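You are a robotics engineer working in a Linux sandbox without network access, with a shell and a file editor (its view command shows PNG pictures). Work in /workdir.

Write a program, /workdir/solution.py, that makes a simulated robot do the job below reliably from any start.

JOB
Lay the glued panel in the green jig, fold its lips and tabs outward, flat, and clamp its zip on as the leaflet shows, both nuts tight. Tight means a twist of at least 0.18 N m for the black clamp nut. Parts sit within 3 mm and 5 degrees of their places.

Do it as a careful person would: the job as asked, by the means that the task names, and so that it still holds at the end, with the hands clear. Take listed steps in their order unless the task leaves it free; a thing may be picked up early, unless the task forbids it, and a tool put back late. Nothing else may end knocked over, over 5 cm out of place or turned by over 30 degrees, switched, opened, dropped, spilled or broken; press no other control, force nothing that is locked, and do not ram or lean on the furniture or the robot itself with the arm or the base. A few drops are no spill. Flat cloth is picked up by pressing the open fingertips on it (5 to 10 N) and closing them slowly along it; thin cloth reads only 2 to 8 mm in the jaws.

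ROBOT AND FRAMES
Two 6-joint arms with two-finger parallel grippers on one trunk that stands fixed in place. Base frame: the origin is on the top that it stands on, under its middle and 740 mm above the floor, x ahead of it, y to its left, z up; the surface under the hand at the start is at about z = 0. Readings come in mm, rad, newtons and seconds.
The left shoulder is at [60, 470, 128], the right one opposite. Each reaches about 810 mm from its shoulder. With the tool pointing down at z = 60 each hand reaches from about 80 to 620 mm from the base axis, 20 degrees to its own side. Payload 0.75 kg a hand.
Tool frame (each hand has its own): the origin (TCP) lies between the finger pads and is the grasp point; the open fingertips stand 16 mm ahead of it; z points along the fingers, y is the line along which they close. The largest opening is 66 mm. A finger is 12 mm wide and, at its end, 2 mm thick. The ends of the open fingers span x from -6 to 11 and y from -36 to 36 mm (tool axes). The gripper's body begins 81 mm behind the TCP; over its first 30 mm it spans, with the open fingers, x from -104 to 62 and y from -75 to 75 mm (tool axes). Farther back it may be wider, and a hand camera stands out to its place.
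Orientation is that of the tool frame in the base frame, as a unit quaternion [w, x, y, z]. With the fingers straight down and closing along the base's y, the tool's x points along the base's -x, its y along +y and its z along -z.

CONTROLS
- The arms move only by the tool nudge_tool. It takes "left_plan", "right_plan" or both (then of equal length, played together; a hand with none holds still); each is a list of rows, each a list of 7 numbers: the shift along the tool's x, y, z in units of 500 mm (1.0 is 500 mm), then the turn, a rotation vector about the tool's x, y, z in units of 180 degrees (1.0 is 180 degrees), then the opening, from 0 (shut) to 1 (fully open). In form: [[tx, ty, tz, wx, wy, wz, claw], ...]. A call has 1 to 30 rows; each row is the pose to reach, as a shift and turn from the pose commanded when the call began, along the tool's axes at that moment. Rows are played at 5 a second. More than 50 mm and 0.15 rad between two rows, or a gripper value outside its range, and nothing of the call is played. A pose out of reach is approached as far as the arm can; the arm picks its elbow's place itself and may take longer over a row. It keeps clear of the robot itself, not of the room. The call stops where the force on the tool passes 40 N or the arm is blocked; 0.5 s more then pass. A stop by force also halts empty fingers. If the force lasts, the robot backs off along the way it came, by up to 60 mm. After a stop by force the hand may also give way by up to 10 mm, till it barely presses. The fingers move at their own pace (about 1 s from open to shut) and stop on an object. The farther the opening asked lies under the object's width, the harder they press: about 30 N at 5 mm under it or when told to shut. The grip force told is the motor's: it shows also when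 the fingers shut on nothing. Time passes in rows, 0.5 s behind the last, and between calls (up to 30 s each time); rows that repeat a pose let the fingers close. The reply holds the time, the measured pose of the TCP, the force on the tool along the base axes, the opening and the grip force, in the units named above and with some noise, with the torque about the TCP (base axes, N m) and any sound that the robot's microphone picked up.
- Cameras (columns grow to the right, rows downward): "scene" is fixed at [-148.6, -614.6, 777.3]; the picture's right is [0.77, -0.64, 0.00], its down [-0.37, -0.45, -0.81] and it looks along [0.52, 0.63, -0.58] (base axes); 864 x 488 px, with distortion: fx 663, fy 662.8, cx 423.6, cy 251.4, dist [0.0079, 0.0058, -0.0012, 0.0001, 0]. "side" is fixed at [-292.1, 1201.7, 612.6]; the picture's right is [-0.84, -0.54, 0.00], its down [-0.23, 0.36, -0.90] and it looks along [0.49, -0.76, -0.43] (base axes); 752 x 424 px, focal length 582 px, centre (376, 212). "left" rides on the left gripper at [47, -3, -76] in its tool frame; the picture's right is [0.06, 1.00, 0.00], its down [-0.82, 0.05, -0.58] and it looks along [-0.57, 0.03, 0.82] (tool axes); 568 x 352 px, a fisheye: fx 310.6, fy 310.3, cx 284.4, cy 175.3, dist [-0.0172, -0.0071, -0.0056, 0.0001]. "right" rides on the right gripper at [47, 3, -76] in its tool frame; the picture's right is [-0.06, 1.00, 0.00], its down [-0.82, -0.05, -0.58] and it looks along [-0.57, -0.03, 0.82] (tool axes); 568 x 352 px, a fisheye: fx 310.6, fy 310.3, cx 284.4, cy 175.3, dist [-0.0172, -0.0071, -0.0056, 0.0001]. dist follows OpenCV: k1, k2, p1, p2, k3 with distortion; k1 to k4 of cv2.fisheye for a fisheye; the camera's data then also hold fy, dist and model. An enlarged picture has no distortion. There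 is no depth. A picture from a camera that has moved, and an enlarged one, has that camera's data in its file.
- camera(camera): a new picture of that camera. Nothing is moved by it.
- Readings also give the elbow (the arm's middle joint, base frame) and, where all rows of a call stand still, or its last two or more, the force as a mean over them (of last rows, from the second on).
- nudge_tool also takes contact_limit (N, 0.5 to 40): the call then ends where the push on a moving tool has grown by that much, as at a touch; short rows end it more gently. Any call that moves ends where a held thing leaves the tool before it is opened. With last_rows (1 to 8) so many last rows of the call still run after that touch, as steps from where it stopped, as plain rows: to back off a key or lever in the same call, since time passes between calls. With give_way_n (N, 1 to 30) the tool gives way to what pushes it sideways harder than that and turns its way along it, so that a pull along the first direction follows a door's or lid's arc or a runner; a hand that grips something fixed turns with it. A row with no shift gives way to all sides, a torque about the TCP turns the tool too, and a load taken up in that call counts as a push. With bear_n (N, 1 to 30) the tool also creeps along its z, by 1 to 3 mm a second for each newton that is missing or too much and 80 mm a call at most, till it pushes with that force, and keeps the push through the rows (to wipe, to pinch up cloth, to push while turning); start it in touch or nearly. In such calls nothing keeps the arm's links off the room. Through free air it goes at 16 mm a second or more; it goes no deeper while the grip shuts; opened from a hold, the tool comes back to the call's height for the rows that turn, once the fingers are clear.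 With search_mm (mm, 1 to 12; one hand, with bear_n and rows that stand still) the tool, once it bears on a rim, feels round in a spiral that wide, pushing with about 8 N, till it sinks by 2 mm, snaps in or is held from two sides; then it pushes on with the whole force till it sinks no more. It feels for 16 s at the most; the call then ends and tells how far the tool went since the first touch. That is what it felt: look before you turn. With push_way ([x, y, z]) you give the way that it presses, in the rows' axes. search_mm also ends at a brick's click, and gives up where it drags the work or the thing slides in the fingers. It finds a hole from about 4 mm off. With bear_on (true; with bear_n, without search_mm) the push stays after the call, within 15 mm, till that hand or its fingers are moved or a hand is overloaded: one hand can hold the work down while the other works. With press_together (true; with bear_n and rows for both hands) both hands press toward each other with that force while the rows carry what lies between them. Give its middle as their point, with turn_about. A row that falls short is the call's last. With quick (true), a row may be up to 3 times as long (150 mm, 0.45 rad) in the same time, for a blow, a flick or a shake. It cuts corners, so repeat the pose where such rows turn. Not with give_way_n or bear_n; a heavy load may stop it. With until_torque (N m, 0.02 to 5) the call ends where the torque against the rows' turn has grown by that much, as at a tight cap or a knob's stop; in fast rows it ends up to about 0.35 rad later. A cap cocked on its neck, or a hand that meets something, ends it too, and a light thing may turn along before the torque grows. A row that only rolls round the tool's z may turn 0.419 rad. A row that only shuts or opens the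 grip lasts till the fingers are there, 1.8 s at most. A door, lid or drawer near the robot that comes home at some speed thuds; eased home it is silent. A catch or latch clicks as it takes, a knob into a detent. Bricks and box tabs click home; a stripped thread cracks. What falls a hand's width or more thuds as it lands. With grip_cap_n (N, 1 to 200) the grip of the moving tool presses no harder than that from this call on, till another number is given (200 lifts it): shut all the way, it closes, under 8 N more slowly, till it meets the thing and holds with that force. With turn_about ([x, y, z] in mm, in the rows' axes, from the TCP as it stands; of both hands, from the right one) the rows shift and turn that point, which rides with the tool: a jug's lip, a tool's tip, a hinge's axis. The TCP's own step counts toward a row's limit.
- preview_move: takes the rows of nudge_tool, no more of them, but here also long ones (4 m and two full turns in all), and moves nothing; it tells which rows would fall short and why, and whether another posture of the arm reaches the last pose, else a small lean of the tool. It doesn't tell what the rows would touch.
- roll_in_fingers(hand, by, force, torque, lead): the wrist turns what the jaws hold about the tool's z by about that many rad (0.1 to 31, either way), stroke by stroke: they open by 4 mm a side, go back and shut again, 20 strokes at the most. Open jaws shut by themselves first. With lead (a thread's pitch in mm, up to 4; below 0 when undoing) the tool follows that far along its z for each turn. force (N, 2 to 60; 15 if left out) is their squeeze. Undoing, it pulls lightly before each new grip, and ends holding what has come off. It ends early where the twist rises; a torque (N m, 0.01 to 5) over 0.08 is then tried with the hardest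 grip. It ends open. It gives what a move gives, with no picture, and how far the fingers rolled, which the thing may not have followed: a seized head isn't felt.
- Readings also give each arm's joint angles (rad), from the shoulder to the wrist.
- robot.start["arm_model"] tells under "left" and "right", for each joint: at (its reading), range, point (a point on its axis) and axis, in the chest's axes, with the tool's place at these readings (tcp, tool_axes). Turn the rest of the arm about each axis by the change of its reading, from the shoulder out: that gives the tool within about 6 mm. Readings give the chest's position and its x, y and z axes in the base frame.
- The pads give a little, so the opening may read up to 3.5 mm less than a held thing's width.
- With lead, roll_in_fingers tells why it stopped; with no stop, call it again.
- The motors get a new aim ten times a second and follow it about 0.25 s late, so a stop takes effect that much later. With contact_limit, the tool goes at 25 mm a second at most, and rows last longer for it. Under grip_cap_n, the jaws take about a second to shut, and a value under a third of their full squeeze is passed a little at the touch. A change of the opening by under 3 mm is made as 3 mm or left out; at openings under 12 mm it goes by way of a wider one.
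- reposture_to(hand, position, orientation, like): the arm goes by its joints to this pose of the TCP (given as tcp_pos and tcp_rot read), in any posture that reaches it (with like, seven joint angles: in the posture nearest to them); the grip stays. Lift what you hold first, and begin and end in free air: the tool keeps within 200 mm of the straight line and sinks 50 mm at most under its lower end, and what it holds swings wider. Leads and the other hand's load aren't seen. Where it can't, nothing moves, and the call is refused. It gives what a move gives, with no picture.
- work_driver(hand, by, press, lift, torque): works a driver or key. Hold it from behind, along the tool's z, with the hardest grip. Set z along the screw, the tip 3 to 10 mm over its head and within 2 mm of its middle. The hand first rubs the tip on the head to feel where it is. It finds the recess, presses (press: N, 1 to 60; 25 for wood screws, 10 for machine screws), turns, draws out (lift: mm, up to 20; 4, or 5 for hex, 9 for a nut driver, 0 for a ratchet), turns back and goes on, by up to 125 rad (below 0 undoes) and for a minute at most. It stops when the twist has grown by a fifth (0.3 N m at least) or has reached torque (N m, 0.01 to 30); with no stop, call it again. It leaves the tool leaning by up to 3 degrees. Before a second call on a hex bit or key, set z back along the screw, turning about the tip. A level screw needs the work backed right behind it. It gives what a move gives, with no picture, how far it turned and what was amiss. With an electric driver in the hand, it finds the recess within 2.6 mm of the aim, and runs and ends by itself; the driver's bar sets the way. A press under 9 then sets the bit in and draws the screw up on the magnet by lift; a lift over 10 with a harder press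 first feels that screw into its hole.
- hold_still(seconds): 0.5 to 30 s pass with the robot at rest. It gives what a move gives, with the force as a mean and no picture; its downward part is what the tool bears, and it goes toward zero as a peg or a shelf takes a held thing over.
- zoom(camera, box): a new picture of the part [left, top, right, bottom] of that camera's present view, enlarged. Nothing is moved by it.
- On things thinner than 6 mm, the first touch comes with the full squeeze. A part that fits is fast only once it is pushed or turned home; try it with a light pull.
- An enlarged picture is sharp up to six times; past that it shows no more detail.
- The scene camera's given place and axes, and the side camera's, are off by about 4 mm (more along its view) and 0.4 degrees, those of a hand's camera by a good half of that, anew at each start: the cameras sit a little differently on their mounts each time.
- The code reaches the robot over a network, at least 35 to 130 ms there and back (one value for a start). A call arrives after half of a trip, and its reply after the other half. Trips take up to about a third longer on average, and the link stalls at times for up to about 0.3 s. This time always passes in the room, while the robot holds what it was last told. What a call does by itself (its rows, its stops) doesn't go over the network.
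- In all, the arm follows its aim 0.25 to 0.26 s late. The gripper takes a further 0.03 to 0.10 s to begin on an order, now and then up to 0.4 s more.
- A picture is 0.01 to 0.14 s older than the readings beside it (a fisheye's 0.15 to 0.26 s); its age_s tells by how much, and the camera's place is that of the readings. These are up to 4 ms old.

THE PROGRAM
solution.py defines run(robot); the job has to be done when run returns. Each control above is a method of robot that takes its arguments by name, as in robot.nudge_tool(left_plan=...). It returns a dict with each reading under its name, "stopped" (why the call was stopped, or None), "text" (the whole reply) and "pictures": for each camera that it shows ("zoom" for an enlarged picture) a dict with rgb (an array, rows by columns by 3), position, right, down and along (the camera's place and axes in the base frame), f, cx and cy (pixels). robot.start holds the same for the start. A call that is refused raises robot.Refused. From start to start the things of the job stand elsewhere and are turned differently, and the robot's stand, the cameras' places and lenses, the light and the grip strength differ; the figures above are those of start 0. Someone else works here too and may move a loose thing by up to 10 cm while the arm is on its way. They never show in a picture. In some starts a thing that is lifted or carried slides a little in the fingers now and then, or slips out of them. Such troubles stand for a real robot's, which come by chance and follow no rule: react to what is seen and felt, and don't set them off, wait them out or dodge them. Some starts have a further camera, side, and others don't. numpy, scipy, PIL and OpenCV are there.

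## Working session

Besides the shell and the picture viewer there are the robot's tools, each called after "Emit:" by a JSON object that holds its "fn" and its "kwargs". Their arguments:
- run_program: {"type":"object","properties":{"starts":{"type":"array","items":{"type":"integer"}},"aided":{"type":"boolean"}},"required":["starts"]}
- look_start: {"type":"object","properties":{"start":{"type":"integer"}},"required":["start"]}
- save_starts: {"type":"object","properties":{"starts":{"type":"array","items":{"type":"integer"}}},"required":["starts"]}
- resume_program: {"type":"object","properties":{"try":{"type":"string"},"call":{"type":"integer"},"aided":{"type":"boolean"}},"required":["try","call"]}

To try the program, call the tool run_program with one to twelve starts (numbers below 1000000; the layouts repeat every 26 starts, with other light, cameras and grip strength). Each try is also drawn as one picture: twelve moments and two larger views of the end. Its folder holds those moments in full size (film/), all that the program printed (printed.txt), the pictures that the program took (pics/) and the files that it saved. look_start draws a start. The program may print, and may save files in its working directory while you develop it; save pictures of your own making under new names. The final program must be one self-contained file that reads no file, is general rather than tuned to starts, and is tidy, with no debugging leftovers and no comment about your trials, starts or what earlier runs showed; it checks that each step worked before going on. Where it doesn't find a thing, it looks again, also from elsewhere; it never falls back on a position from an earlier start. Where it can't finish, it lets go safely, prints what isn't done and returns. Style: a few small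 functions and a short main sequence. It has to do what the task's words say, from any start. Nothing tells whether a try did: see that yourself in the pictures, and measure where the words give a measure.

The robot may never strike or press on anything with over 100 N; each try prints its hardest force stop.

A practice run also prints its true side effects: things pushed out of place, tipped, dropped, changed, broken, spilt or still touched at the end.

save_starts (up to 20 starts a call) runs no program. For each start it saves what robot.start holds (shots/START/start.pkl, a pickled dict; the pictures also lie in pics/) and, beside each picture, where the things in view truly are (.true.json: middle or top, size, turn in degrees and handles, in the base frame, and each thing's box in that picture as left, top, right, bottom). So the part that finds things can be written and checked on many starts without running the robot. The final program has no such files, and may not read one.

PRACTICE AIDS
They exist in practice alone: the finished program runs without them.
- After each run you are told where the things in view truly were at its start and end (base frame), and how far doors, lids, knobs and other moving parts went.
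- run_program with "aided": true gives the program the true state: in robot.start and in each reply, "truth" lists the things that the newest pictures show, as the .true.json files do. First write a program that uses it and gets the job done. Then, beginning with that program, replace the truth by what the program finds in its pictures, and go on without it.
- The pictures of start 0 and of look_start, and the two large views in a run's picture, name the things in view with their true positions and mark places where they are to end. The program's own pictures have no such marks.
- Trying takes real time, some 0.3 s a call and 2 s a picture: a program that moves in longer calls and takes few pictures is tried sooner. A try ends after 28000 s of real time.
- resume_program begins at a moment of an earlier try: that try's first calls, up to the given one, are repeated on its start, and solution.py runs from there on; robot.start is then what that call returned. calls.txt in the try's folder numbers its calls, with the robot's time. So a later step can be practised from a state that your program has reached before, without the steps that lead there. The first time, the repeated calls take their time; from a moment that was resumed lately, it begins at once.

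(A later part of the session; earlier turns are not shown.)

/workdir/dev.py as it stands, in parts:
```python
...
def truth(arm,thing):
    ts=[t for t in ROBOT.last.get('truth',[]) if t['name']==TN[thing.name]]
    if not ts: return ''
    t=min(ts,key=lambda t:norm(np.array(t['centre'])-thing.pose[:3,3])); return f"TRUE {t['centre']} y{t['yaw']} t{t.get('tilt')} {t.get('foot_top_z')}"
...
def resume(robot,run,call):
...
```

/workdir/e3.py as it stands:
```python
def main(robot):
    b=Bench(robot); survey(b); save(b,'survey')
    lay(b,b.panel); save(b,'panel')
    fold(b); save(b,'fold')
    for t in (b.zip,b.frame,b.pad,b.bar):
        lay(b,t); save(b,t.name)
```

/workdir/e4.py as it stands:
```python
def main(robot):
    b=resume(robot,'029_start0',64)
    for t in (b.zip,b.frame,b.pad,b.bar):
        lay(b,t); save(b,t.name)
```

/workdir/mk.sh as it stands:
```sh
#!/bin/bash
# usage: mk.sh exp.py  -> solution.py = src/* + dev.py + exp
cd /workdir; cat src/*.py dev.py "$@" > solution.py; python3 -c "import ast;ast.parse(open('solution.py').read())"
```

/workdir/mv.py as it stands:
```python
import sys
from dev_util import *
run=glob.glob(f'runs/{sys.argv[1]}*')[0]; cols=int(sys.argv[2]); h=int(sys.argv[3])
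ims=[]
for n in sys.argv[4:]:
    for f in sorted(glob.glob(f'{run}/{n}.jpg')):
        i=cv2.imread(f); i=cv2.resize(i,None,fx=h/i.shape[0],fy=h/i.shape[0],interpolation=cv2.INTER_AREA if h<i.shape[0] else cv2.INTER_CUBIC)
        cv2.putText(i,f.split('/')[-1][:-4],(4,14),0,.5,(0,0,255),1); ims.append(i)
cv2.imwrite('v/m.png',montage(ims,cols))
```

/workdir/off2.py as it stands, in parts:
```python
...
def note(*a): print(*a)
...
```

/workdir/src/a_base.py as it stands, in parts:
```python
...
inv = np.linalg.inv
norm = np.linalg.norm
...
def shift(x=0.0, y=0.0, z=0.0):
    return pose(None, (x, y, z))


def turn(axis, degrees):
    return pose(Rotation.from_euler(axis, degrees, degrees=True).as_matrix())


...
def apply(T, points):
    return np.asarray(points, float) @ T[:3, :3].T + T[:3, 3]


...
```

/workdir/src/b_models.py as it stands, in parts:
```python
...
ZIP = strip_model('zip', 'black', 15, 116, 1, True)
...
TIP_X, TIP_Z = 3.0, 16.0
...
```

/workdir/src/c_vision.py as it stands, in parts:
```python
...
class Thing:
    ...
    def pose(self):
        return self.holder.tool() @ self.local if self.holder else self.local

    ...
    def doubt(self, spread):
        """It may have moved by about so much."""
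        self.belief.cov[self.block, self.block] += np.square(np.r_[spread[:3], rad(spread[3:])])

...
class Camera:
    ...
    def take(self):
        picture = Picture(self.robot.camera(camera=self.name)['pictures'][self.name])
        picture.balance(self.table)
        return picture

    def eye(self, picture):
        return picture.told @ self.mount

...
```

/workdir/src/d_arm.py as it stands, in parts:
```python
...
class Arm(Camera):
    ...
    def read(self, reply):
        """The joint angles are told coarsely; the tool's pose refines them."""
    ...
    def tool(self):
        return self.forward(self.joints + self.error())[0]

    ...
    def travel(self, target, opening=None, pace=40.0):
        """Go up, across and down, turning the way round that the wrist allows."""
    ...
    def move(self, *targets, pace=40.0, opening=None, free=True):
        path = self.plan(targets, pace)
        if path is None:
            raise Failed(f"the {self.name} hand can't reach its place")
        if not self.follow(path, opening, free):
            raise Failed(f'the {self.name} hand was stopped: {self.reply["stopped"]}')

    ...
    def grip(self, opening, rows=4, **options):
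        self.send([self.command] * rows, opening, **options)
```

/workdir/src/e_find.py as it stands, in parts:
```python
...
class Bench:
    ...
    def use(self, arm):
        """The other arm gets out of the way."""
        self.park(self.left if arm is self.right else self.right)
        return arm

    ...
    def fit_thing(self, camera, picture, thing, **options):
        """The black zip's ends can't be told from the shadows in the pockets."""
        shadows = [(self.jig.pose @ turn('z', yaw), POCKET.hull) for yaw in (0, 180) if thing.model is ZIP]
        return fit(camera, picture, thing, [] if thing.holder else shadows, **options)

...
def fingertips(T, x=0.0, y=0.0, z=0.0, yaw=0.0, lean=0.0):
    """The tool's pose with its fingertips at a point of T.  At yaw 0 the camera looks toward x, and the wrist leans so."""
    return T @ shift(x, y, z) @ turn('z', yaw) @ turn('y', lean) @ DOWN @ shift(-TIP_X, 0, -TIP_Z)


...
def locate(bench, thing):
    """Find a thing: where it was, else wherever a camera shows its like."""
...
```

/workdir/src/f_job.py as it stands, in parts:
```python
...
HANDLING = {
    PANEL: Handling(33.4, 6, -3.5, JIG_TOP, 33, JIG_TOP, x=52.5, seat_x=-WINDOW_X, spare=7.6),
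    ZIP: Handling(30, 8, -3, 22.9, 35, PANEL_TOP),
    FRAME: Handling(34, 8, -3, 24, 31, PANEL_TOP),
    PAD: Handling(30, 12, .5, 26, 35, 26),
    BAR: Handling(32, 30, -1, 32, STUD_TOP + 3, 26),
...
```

```bash
cd /workdir && cut -c1-200 runs/031_start0/log.txt | grep -v '\] jig' | sed -n 12,60p; ls runs/031_start0/*.jpg | xargs -n1 basename | tr '\n' ' '; python3 mv.py 031 2 480 '*pregrasp_zip' '08*examine_zip' '09*examine_zip'
```

```text
[22] calibrate right 0.9 167/233 e63/104 s-0.21 4 [336.72 163.27   0.    -0.     0.    -0.28] [-0.62  0.26 -0.1   0.17  1.28  2.51] [ 0.01  0.18  4.79 -0.12  0.09  0.11]
[22] checkpoint survey
[24] recognise panel scene 0.1 139/176 e42/70 s-0.00 True [343.1  485.4   14.55   0.2   -0.02   0.58]
[24] recognise panel scene 2.5 141/176 e42/70 s-0.09 True [341.56 481.13  17.25   0.09   0.     0.47]
[24] recognise panel scene 0.4 70/176 e26/70 s-0.04 False [297.48 487.48  14.04   0.    -0.   179.99]
[26] recognise panel left 0.0 80/80 e45/45 s-0.00 True [339.27 487.55  14.4    0.11   0.12   0.73]
[26] grasp panel left 0 -90 0 30
[28] pregrasp 1.4 64/66 e15/15 s-0.05 [338.4  488.32  14.01   0.02   0.02   0.74]
[31] down [-0.12 -0.58 -0.12 -0.19 -0.05  0.26] [-1.2  0.6 -1. ]
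[32] grip 33.2 8.3 TRUE [340.0, 488.0, 15.0] y-89.0 t0 [14.0, 16.0]
[33] lifted 33.2 TRUE [341.0, 488.0, 35.0] y-89.0 t0 [34.0, 36.0]
[35] in hand 0.1 32/41 e4/13 s-0.00 [  2.95 -52.47  12.83 127.12 127.41  -0.12] in jig [-28.52   1.46  43.4    0.52  -0.4    0.18] TRUE [307.0, 166.0, 47.0] y-90.0 t2 [42.0, 52.0]
[43] in hand 0.0 33/41 e5/13 s-0.00 [  2.84 -52.47  12.82 127.14 127.39  -0.3 ] in jig [-30.01  -0.28  33.35  -0.09  -0.11  -0.21] TRUE [305.0, 164.0, 37.0] y-90.0 t2 [32.0, 42.0]
[44] lowered [-30.91  -0.15  23.25   0.01   0.19   0.04] [-1.6  0.3 -0.7] TRUE [304.0, 164.0, 27.0] y-90.0 t3 [22.0, 32.0]
[45] released TRUE [305.0, 165.0, 21.0] y-90.0 t0 [20.0, 21.0]
[48] recognise panel left 0.0 75/77 e41/43 s0.00 True [302.71 164.45  20.54  -0.15   0.04  -0.02]
[50] aslant panel 0.2 90/90 e37/37 s-0.05 True
[50] seated? panel [-0.27 -0.28  0.43 -0.05 -0.23  0.05] TRUE [305.0, 165.0, 21.0] y-90.0 t0 [20.0, 21.0]
[50] checkpoint panel
[55] lips [-4.9  4.6  0.5] [68.0, -0.0, 68.0, -0.0]
[60] tab [-2.2  3.4  2.9] [-0.0, -0.0, 68.0, -0.0]
[65] tab [ 3.7 -5.2  6. ] [-0.0, -0.0, -0.0, -0.0]
[66] checkpoint fold
[68] recognise zip scene 0.5 124/140 e24/24 s-0.16 True [380.92 -81.45  13.72  -0.71   0.53  70.78]
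[68] recognise zip scene 0.7 95/140 e1/24 s-0.18 False [357.5  -75.05  13.99  -0.    -0.    70.  ]
[68] recognise zip scene 0.5 87/140 e5/24 s-0.16 False [ 425.03 -100.02   14.04   -0.      0.     70.  ]
[70] recognise zip right 0.2 140/140 e24/24 s-0.11 True [380.65 -81.94  12.83  -0.16   0.08  71.03]
[70] slider [np.float32(8.483826), np.float32(4.6101103)]
[70] grasp zip left 15 90 20 30
[74] pregrasp 1.4 86/88 e12/12 s0.19 [380.39 -82.2   13.97   0.01   0.01  71.01]
[82] down [ 0.83 -0.63 -1.49  0.05  0.17 -0.04] [-3.2  5.  -2.6]
[83] grip 29.4 8.6 TRUE [384.0, -81.0, 17.0] y-19.0 t0 [15.0, 20.0]
[84] lifted 29.4 TRUE [384.0, -82.0, 40.0] y-19.0 t0 [37.0, 43.0]
[85] trouble the left hand was stopped: stopped in row 18 (left hand): the held thing left the tool; the commanded pose is now the measured one 7.3 TRUE [386.0, -6.0, 18.0] y35.0 t179 [13.0, 23.0]
[89] recognise zip left 1.0 113/140 e21/24 s-0.05 True [384.36  -6.03  18.89   1.24   0.12 -54.58]
[91] recognise zip left 0.3 113/140 e20/24 s-0.09 True [384.5   -5.95  19.3    0.8    0.1  -54.54]
[91] slider [np.float32(0.0042269826), np.float32(0.85898226)]
[93] recognise zip left 0.3 110/140 e20/24 s-0.08 True [384.27  -6.03  19.34   0.97  -0.01 -54.59]
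[93] slider [np.float32(0.0), np.float32(0.011937241)]
[95] recognise zip scene 0.5 110/140 e18/24 s0.12 True [387.51  -2.23  14.9    1.58  -0.36 -54.63]
[95] recognise zip scene 1.4 89/140 e4/24 s0.11 False [365.08 -20.12  14.14  -0.    -0.   -55.  ]
[95] recognise zip scene 3.2 110/140 e17/24 s0.15 True [389.92   0.48  11.64   1.82  -0.42 -54.67]
[97] recognise zip left 0.8 112/140 e20/24 s-0.08 True [385.13  -5.8   19.43   0.73   0.39 -54.72]
[97] slider [np.float32(0.11001029), np.float32(0.24349405)]
[99] recognise zip left 0.2 108/140 e21/24 s-0.07 True [384.71  -5.61  19.05   0.75   0.24 -54.69]
[99] slider [np.float32(0.3317463), np.float32(0.11566136)]
[101] recognise zip left 0.2 115/140 e21/24 s-0.06 True [384.73  -5.76  19.42   0.98   0.04 -54.52]
[101] slider [np.float32(0.0), np.float32(0.015143414)]
[103] recognise zip left 0.7 79/102 e19/21 s-0.03 True [385.21  -6.01  18.34   0.83   0.34 -54.89]
005_calibrate.jpg 007_calibrate.jpg 009_calibrate.jpg 011_calibrate.jpg 013_calibrate.jpg 016_calibrate.jpg 018_calibrate.jpg 020_calibrate.jpg 022_calibrate.jpg 026_examine_panel.jpg 028_pregrasp_panel.jpg 035_inhand_panel.jpg 043_inhand_panel.jpg 048_examine_panel.jpg 050_aslant_panel.jpg 070_examine_zip.jpg 074_pregrasp_zip.jpg 089_examine_zip.jpg 091_examine_zip.jpg 093_examine_zip.jpg 097_examine_zip.jpg 099_examine_zip.jpg 101_examine_zip.jpg 107_examine_zip.jpg 109_examine_zip.jpg 111_examine_zip.jpg 122_examine_zip.jpg 125_examine_zip.jpg 127_examine_zip.jpg 
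```

View /workdir/v/m.png

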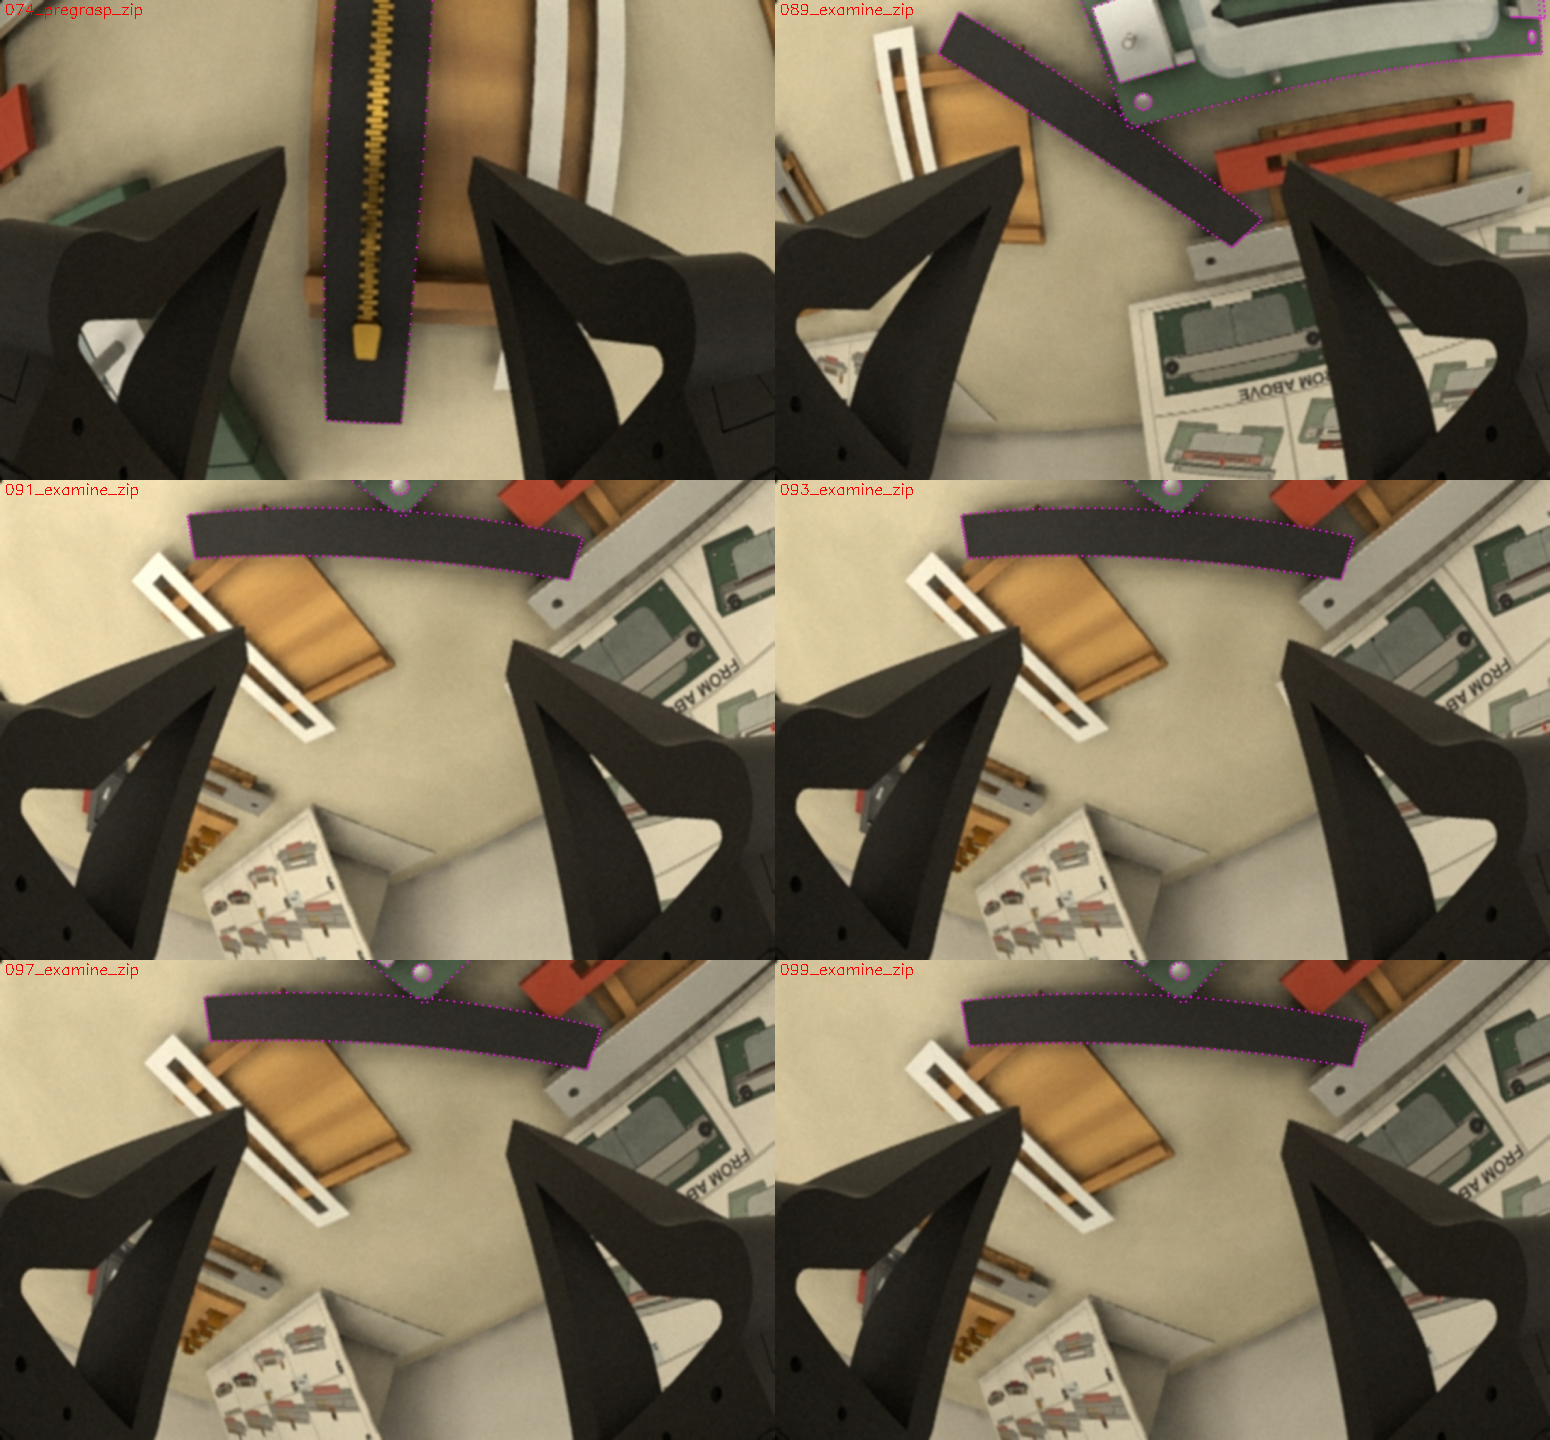

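```bash
cd /workdir && cat > e5.py <<'EOF'
def main(robot):
    b=resume(robot,'031_start0',66); t=b.zip; how=HANDLING[ZIP]
    locate(b,t); arm=b.use(b.left); home=t.pose.copy()
    for depth,force in ((0,8),(-1,8),(-2,8),(-3.5,8),(-5,8),(-3.5,15),(-3.5,4),(-5,25)):
        grasp=fingertips(np.eye(4),0,15,depth,90,20)
        ab=lambda h: shift(z=h)@t.pose@grasp
        arm.move(ab(32),opening=44,pace=20) if norm(arm.tool()[:3,3]-ab(32)[:3,3])<60 else arm.travel(ab(32),44)
        t.doubt([2,2,.1,.05,.05,1]); pic=arm.take(); ok=b.fit_thing(arm,pic,t,widest=22)
        if not ok: note('lost'); break
        arm.move(ab(12),pace=10); arm.move(ab(0),pace=4)
        for _ in range(4):
            if abs((arm.tool()-ab(0))[2,3])<.5: break
            arm.move(ab(3)); arm.move(ab(0),pace=2)
        d=apply(inv(t.pose)@arm.tool(),(TIP_X,0,TIP_Z))
        arm.grip(0,8,grip_cap_n=force); note('---- depth',depth,'force',force,'actual',d,arm.width,truth(arm,t))
        T=arm.tool(); G=inv(T)@t.pose
        def rep(tag):
            tr=[x for x in robot.last['truth'] if x['name']=='black zip'][0]
            note(tag,arm.width,'rel',np.array(tr['centre'])-apply(arm.tool()@G,(0,0,2.5)),tr['tilt'],tr['foot_top_z'])
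        try:
            arm.move(shift(z=10)@T,pace=5); rep('lift')
            arm.read(robot.hold_still(seconds=10)); rep('wait')
            for k in range(2):
                arm.move(shift(-40,0,14)@T,shift(0,-30,14)@T@turn('z',15),shift(-30,20,14)@T@turn('z',-15),shift(0,0,14)@T,shift(-40,0,14)@T,shift(0,0,12)@T,pace=40); rep('shake')
            arm.move(shift(z=.5)@T,pace=4)
        except Failed as e: note('FAIL',e); rep('fail')
        arm.grip(44,5); arm.move(shift(z=30)@arm.tool(),pace=10)
EOF
./mk.sh e5.py
```

```text
(no output)
```

Emit:
{"fn": "resume_program", "kwargs": {"try": "031_start0", "call": 66, "aided": true}}

```text
start 0: the program ran to its end; ended at 398 s after 106 calls; force stops 0; side effects: none; picture: runs/032_start0/film.png
truly, at the start (base frame, mm): glued purse panel middle [341.0, 488.0, 15.0], turned -89.0 degrees; black zip middle [383.0, -82.0, 17.0], turned -19.0 degrees; white stiffener frame middle [362.0, -144.0, 15.0], turned -19.0 degrees; red press pad middle [438.0, 169.0, 17.0], turned -92.0 degrees; press bar middle [502.0, 168.0, 18.0], turned -92.0 degrees; black clamp nut middle [187.0, 311.0, 8.0], turned 86.0 degrees; black clamp nut middle [575.0, 447.0, 8.0], turned 150.0 degrees; letter r type middle [388.0, -461.0, 20.0], turned 90.0 degrees; letter m type middle [442.0, -483.0, 20.0], turned -90.0 degrees; letter e type middle [388.0, -417.0, 20.0], turned -90.0 degrees; letter t type middle [442.0, -439.0, 20.0], turned -90.0 degrees; type board middle [415.0, -505.0, 5.0], turned -90.0 degrees; leaflet middle [609.0, -505.0, 133.0], turned -90.0 degrees; slotted plate middle [370.0, -315.0, 17.0], turned 0.0 degrees; plate rest middle [370.0, -315.0, 7.0], turned -90.0 degrees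; lower window lip middle [365.0, 489.0, 19.0], turned to 68.0 degrees (shut 0.0, open 110.0)
truly, at the end (base frame, mm): glued purse panel middle [306.0, 164.0, 21.0], turned -90.0 degrees; black zip middle [384.0, -84.0, 17.0], turned -19.0 degrees; white stiffener frame middle [362.0, -144.0, 15.0], turned -19.0 degrees; red press pad middle [438.0, 169.0, 17.0], turned -92.0 degrees; press bar middle [502.0, 168.0, 18.0], turned -92.0 degrees; black clamp nut middle [187.0, 311.0, 8.0], turned 86.0 degrees; black clamp nut middle [575.0, 447.0, 8.0], turned 150.0 degrees; zip rest middle [373.0, -113.0, 7.0], turned -109.0 degrees; letter r type middle [388.0, -461.0, 20.0], turned 90.0 degrees; letter e type middle [388.0, -417.0, 20.0], turned -90.0 degrees; type board middle [415.0, -505.0, 5.0], turned -90.0 degrees; letter m type middle [442.0, -483.0, 20.0], turned -90.0 degrees; letter t type middle [442.0, -439.0, 20.0], turned -90.0 degrees; slotted plate middle [370.0, -315.0, 17.0], turned 0.0 degrees; upper window lip middle [344.0, 164.0, 22.0], turned to -0.0 degrees (shut 0.0, open 110.0); plate rest middle [370.0, -315.0, 7.0], turned -90.0 degrees
truly, parts that move: lower window lip turns from 0 (shut) to 110 (open) degrees: 68 at the start, -0 to 68 on the way, -0 at the end; upper window lip turns from 0 (shut) to 110 (open) degrees: 68 at the start, -0 to 68 on the way, -0 at the end
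```

```bash
cd /workdir && cut -c1-200 runs/032_start0/log.txt | grep -v '\] jig' | tail -n +5; grep -n "" runs/031_start0/calls.txt | sed -n 82,87p | cut -c1-300
```

```text
[70] slider [np.float32(8.497086), np.float32(4.7465763)]
[77] ---- depth 0 force 8 actual [ 0.54 14.22 -0.31] 29.4 TRUE [384.0, -81.0, 17.0] y-19.0 t0 [14.0, 19.0]
[78] lift 29.4 rel [3.8  1.22 0.13] 0 [23.0, 29.0]
[79] wait 29.4 rel [3.63 1.48 0.07] 0 [24.0, 30.0]
[79] FAIL the left hand can't reach its place
[79] fail 29.4 rel [3.63 1.48 0.07] 0 [24.0, 30.0]
[94] ---- depth -1 force 8 actual [ 0.9  15.32 -1.79] 29.4 TRUE [384.0, -80.0, 17.0] y-19.0 t0 [14.0, 19.0]
[95] lift 29.4 rel [2.92 1.36 0.72] 0 [19.0, 26.0]
[96] wait 29.4 rel [3.77 1.76 0.6 ] 0 [22.0, 27.0]
[96] FAIL the left hand can't reach its place
[96] fail 29.4 rel [3.77 1.76 0.6 ] 0 [22.0, 27.0]
[107] ---- depth -2 force 8 actual [ 0.84 13.85 -1.82] 29.4 TRUE [384.0, -80.0, 17.0] y-19.0 t0 [14.0, 19.0]
[108] lift 29.4 rel [ 2.9   1.59 -0.2 ] 0 [24.0, 29.0]
[109] wait 29.4 rel [2.62 1.51 0.  ] 0 [23.0, 29.0]
[109] FAIL the left hand can't reach its place
[109] fail 29.4 rel [2.62 1.51 0.  ] 0 [23.0, 29.0]
[118] ---- depth -3.5 force 8 actual [ 0.74 14.59 -3.56] 29.7 TRUE [383.0, -80.0, 17.0] y-19.0 t0 [14.0, 19.0]
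[119] lift 29.7 rel [3.22 0.9  0.57] 1 [29.0, 35.0]
[120] wait 29.7 rel [3.56 1.69 0.1 ] 1 [28.0, 34.0]
[120] FAIL the left hand can't reach its place
[120] fail 29.7 rel [3.56 1.69 0.1 ] 1 [28.0, 34.0]
[133] ---- depth -5 force 8 actual [-0.1  15.83 -5.36] 29.4 TRUE [383.0, -81.0, 17.0] y-19.0 t0 [14.0, 21.0]
[134] lift 29.4 rel [3.52 0.94 0.61] 0 [24.0, 30.0]
[135] wait 29.4 rel [3.35 0.93 1.29] 0 [25.0, 31.0]
[135] FAIL the left hand can't reach its place
[135] fail 29.4 rel [3.35 0.93 1.29] 0 [25.0, 31.0]
[146] ---- depth -3.5 force 15 actual [-0.18 15.49 -3.41] 29.0 TRUE [383.0, -82.0, 17.0] y-19.0 t0 [14.0, 20.0]
[147] lift 29.0 rel [2.67 0.3  0.63] 0 [24.0, 30.0]
[148] wait 29.0 rel [2.48 0.18 0.53] 0 [25.0, 31.0]
[148] FAIL the left hand can't reach its place
[148] fail 29.0 rel [2.48 0.18 0.53] 0 [25.0, 31.0]
[159] ---- depth -3.5 force 4 actual [-0.04 14.95 -3.77] 29.7 TRUE [384.0, -83.0, 17.0] y-19.0 t0 [14.0, 20.0]
[160] lift 29.7 rel [3.07 0.8  0.78] 0 [24.0, 30.0]
[161] wait 29.7 rel [3.1  0.88 0.66] 0 [25.0, 31.0]
[161] FAIL the left hand can't reach its place
[161] fail 29.7 rel [3.1  0.88 0.66] 0 [25.0, 31.0]
[168] ---- depth -5 force 25 actual [ 0.06 15.68 -5.12] 29.0 TRUE [383.0, -83.0, 17.0] y-19.0 t0 [14.0, 20.0]
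[169] lift 29.0 rel [2.84 0.52 0.49] 0 [22.0, 28.0]
[170] wait 29.0 rel [3.49 0.2  0.71] 0 [25.0, 31.0]
[170] FAIL the left hand can't reach its place
[170] fail 29.0 rel [3.49 0.2  0.71] 0 [25.0, 31.0]
82:82 173.9 s nudge_tool
83:83 177.3 s nudge_tool
84:84 179.3 s nudge_tool
85:85 184.2 s nudge_tool
86:86 186.2 s nudge_tool
87:87 187.6 s nudge_tool
```

```bash
cd /workdir && python3 - <<'EOF'
s=open('e5.py').read()
s=s.replace("((0,8),(-1,8),(-2,8),(-3.5,8),(-5,8),(-3.5,15),(-3.5,4),(-5,25))","((-4,8),(-4,15),(-4,4),(-2,8),(-1,8),(0,8),(0,8),(1,8))")
a=s.index("            arm.read(robot.hold"); b=s.index("            arm.move(shift(z=.5)")
s=s[:a]+"""            for k in range(2):
                arm.travel(b.jig.pose@shift(0,0,45)@inv(G),pace=25 if k==0 else 40); rep('over jig'); arm.travel(shift(z=12)@T,pace=25 if k==0 else 40); rep('back')
"""+s[b:]
s=s.replace("except Failed as e: note('FAIL',e); rep('fail')","except Failed as e: note('FAIL',e); rep('fail'); return")
open('e5.py','w').write(s)
EOF
./mk.sh e5.py
```

```text
(no output)
```

```bash
cd /workdir && ls && wc -l src/* dev.py e5.py e4.py e3.py solution.py
```

```text
cal0.pkl
cal3.pkl
cal4.pkl
cams006.pkl
dev.py
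dev_util.py
e1.py
e2.py
e3.py
e4.py
e5.py
geo.py
lib0.py
m_cal.py
m_col.py
m_fing.py
m_fr.py
m_fr2.py
m_fr3.py
m_jig.py
m_kin.py
m_kin2.py
m_moved.py
m_parts.py
m_parts2.py
m_parts3.py
m_reach.py
m_scene.py
m_set.py
m_shape.py
m_sl.py
m_tip.py
m_tip2.py
m_tip3.py
m_zip.py
mk.sh
mv.py
off.py
off2.py
pics
replay28.py
runs
shots
solution.py
src
start0
tipcal.pkl
v
x_common.py
    99 src/a_base.py
   101 src/b_models.py
   310 src/c_vision.py
   208 src/d_arm.py
   195 src/e_find.py
   198 src/f_job.py
    67 dev.py
    26 e5.py
     4 e4.py
     6 e3.py
  1204 solution.py
  2418 total
```

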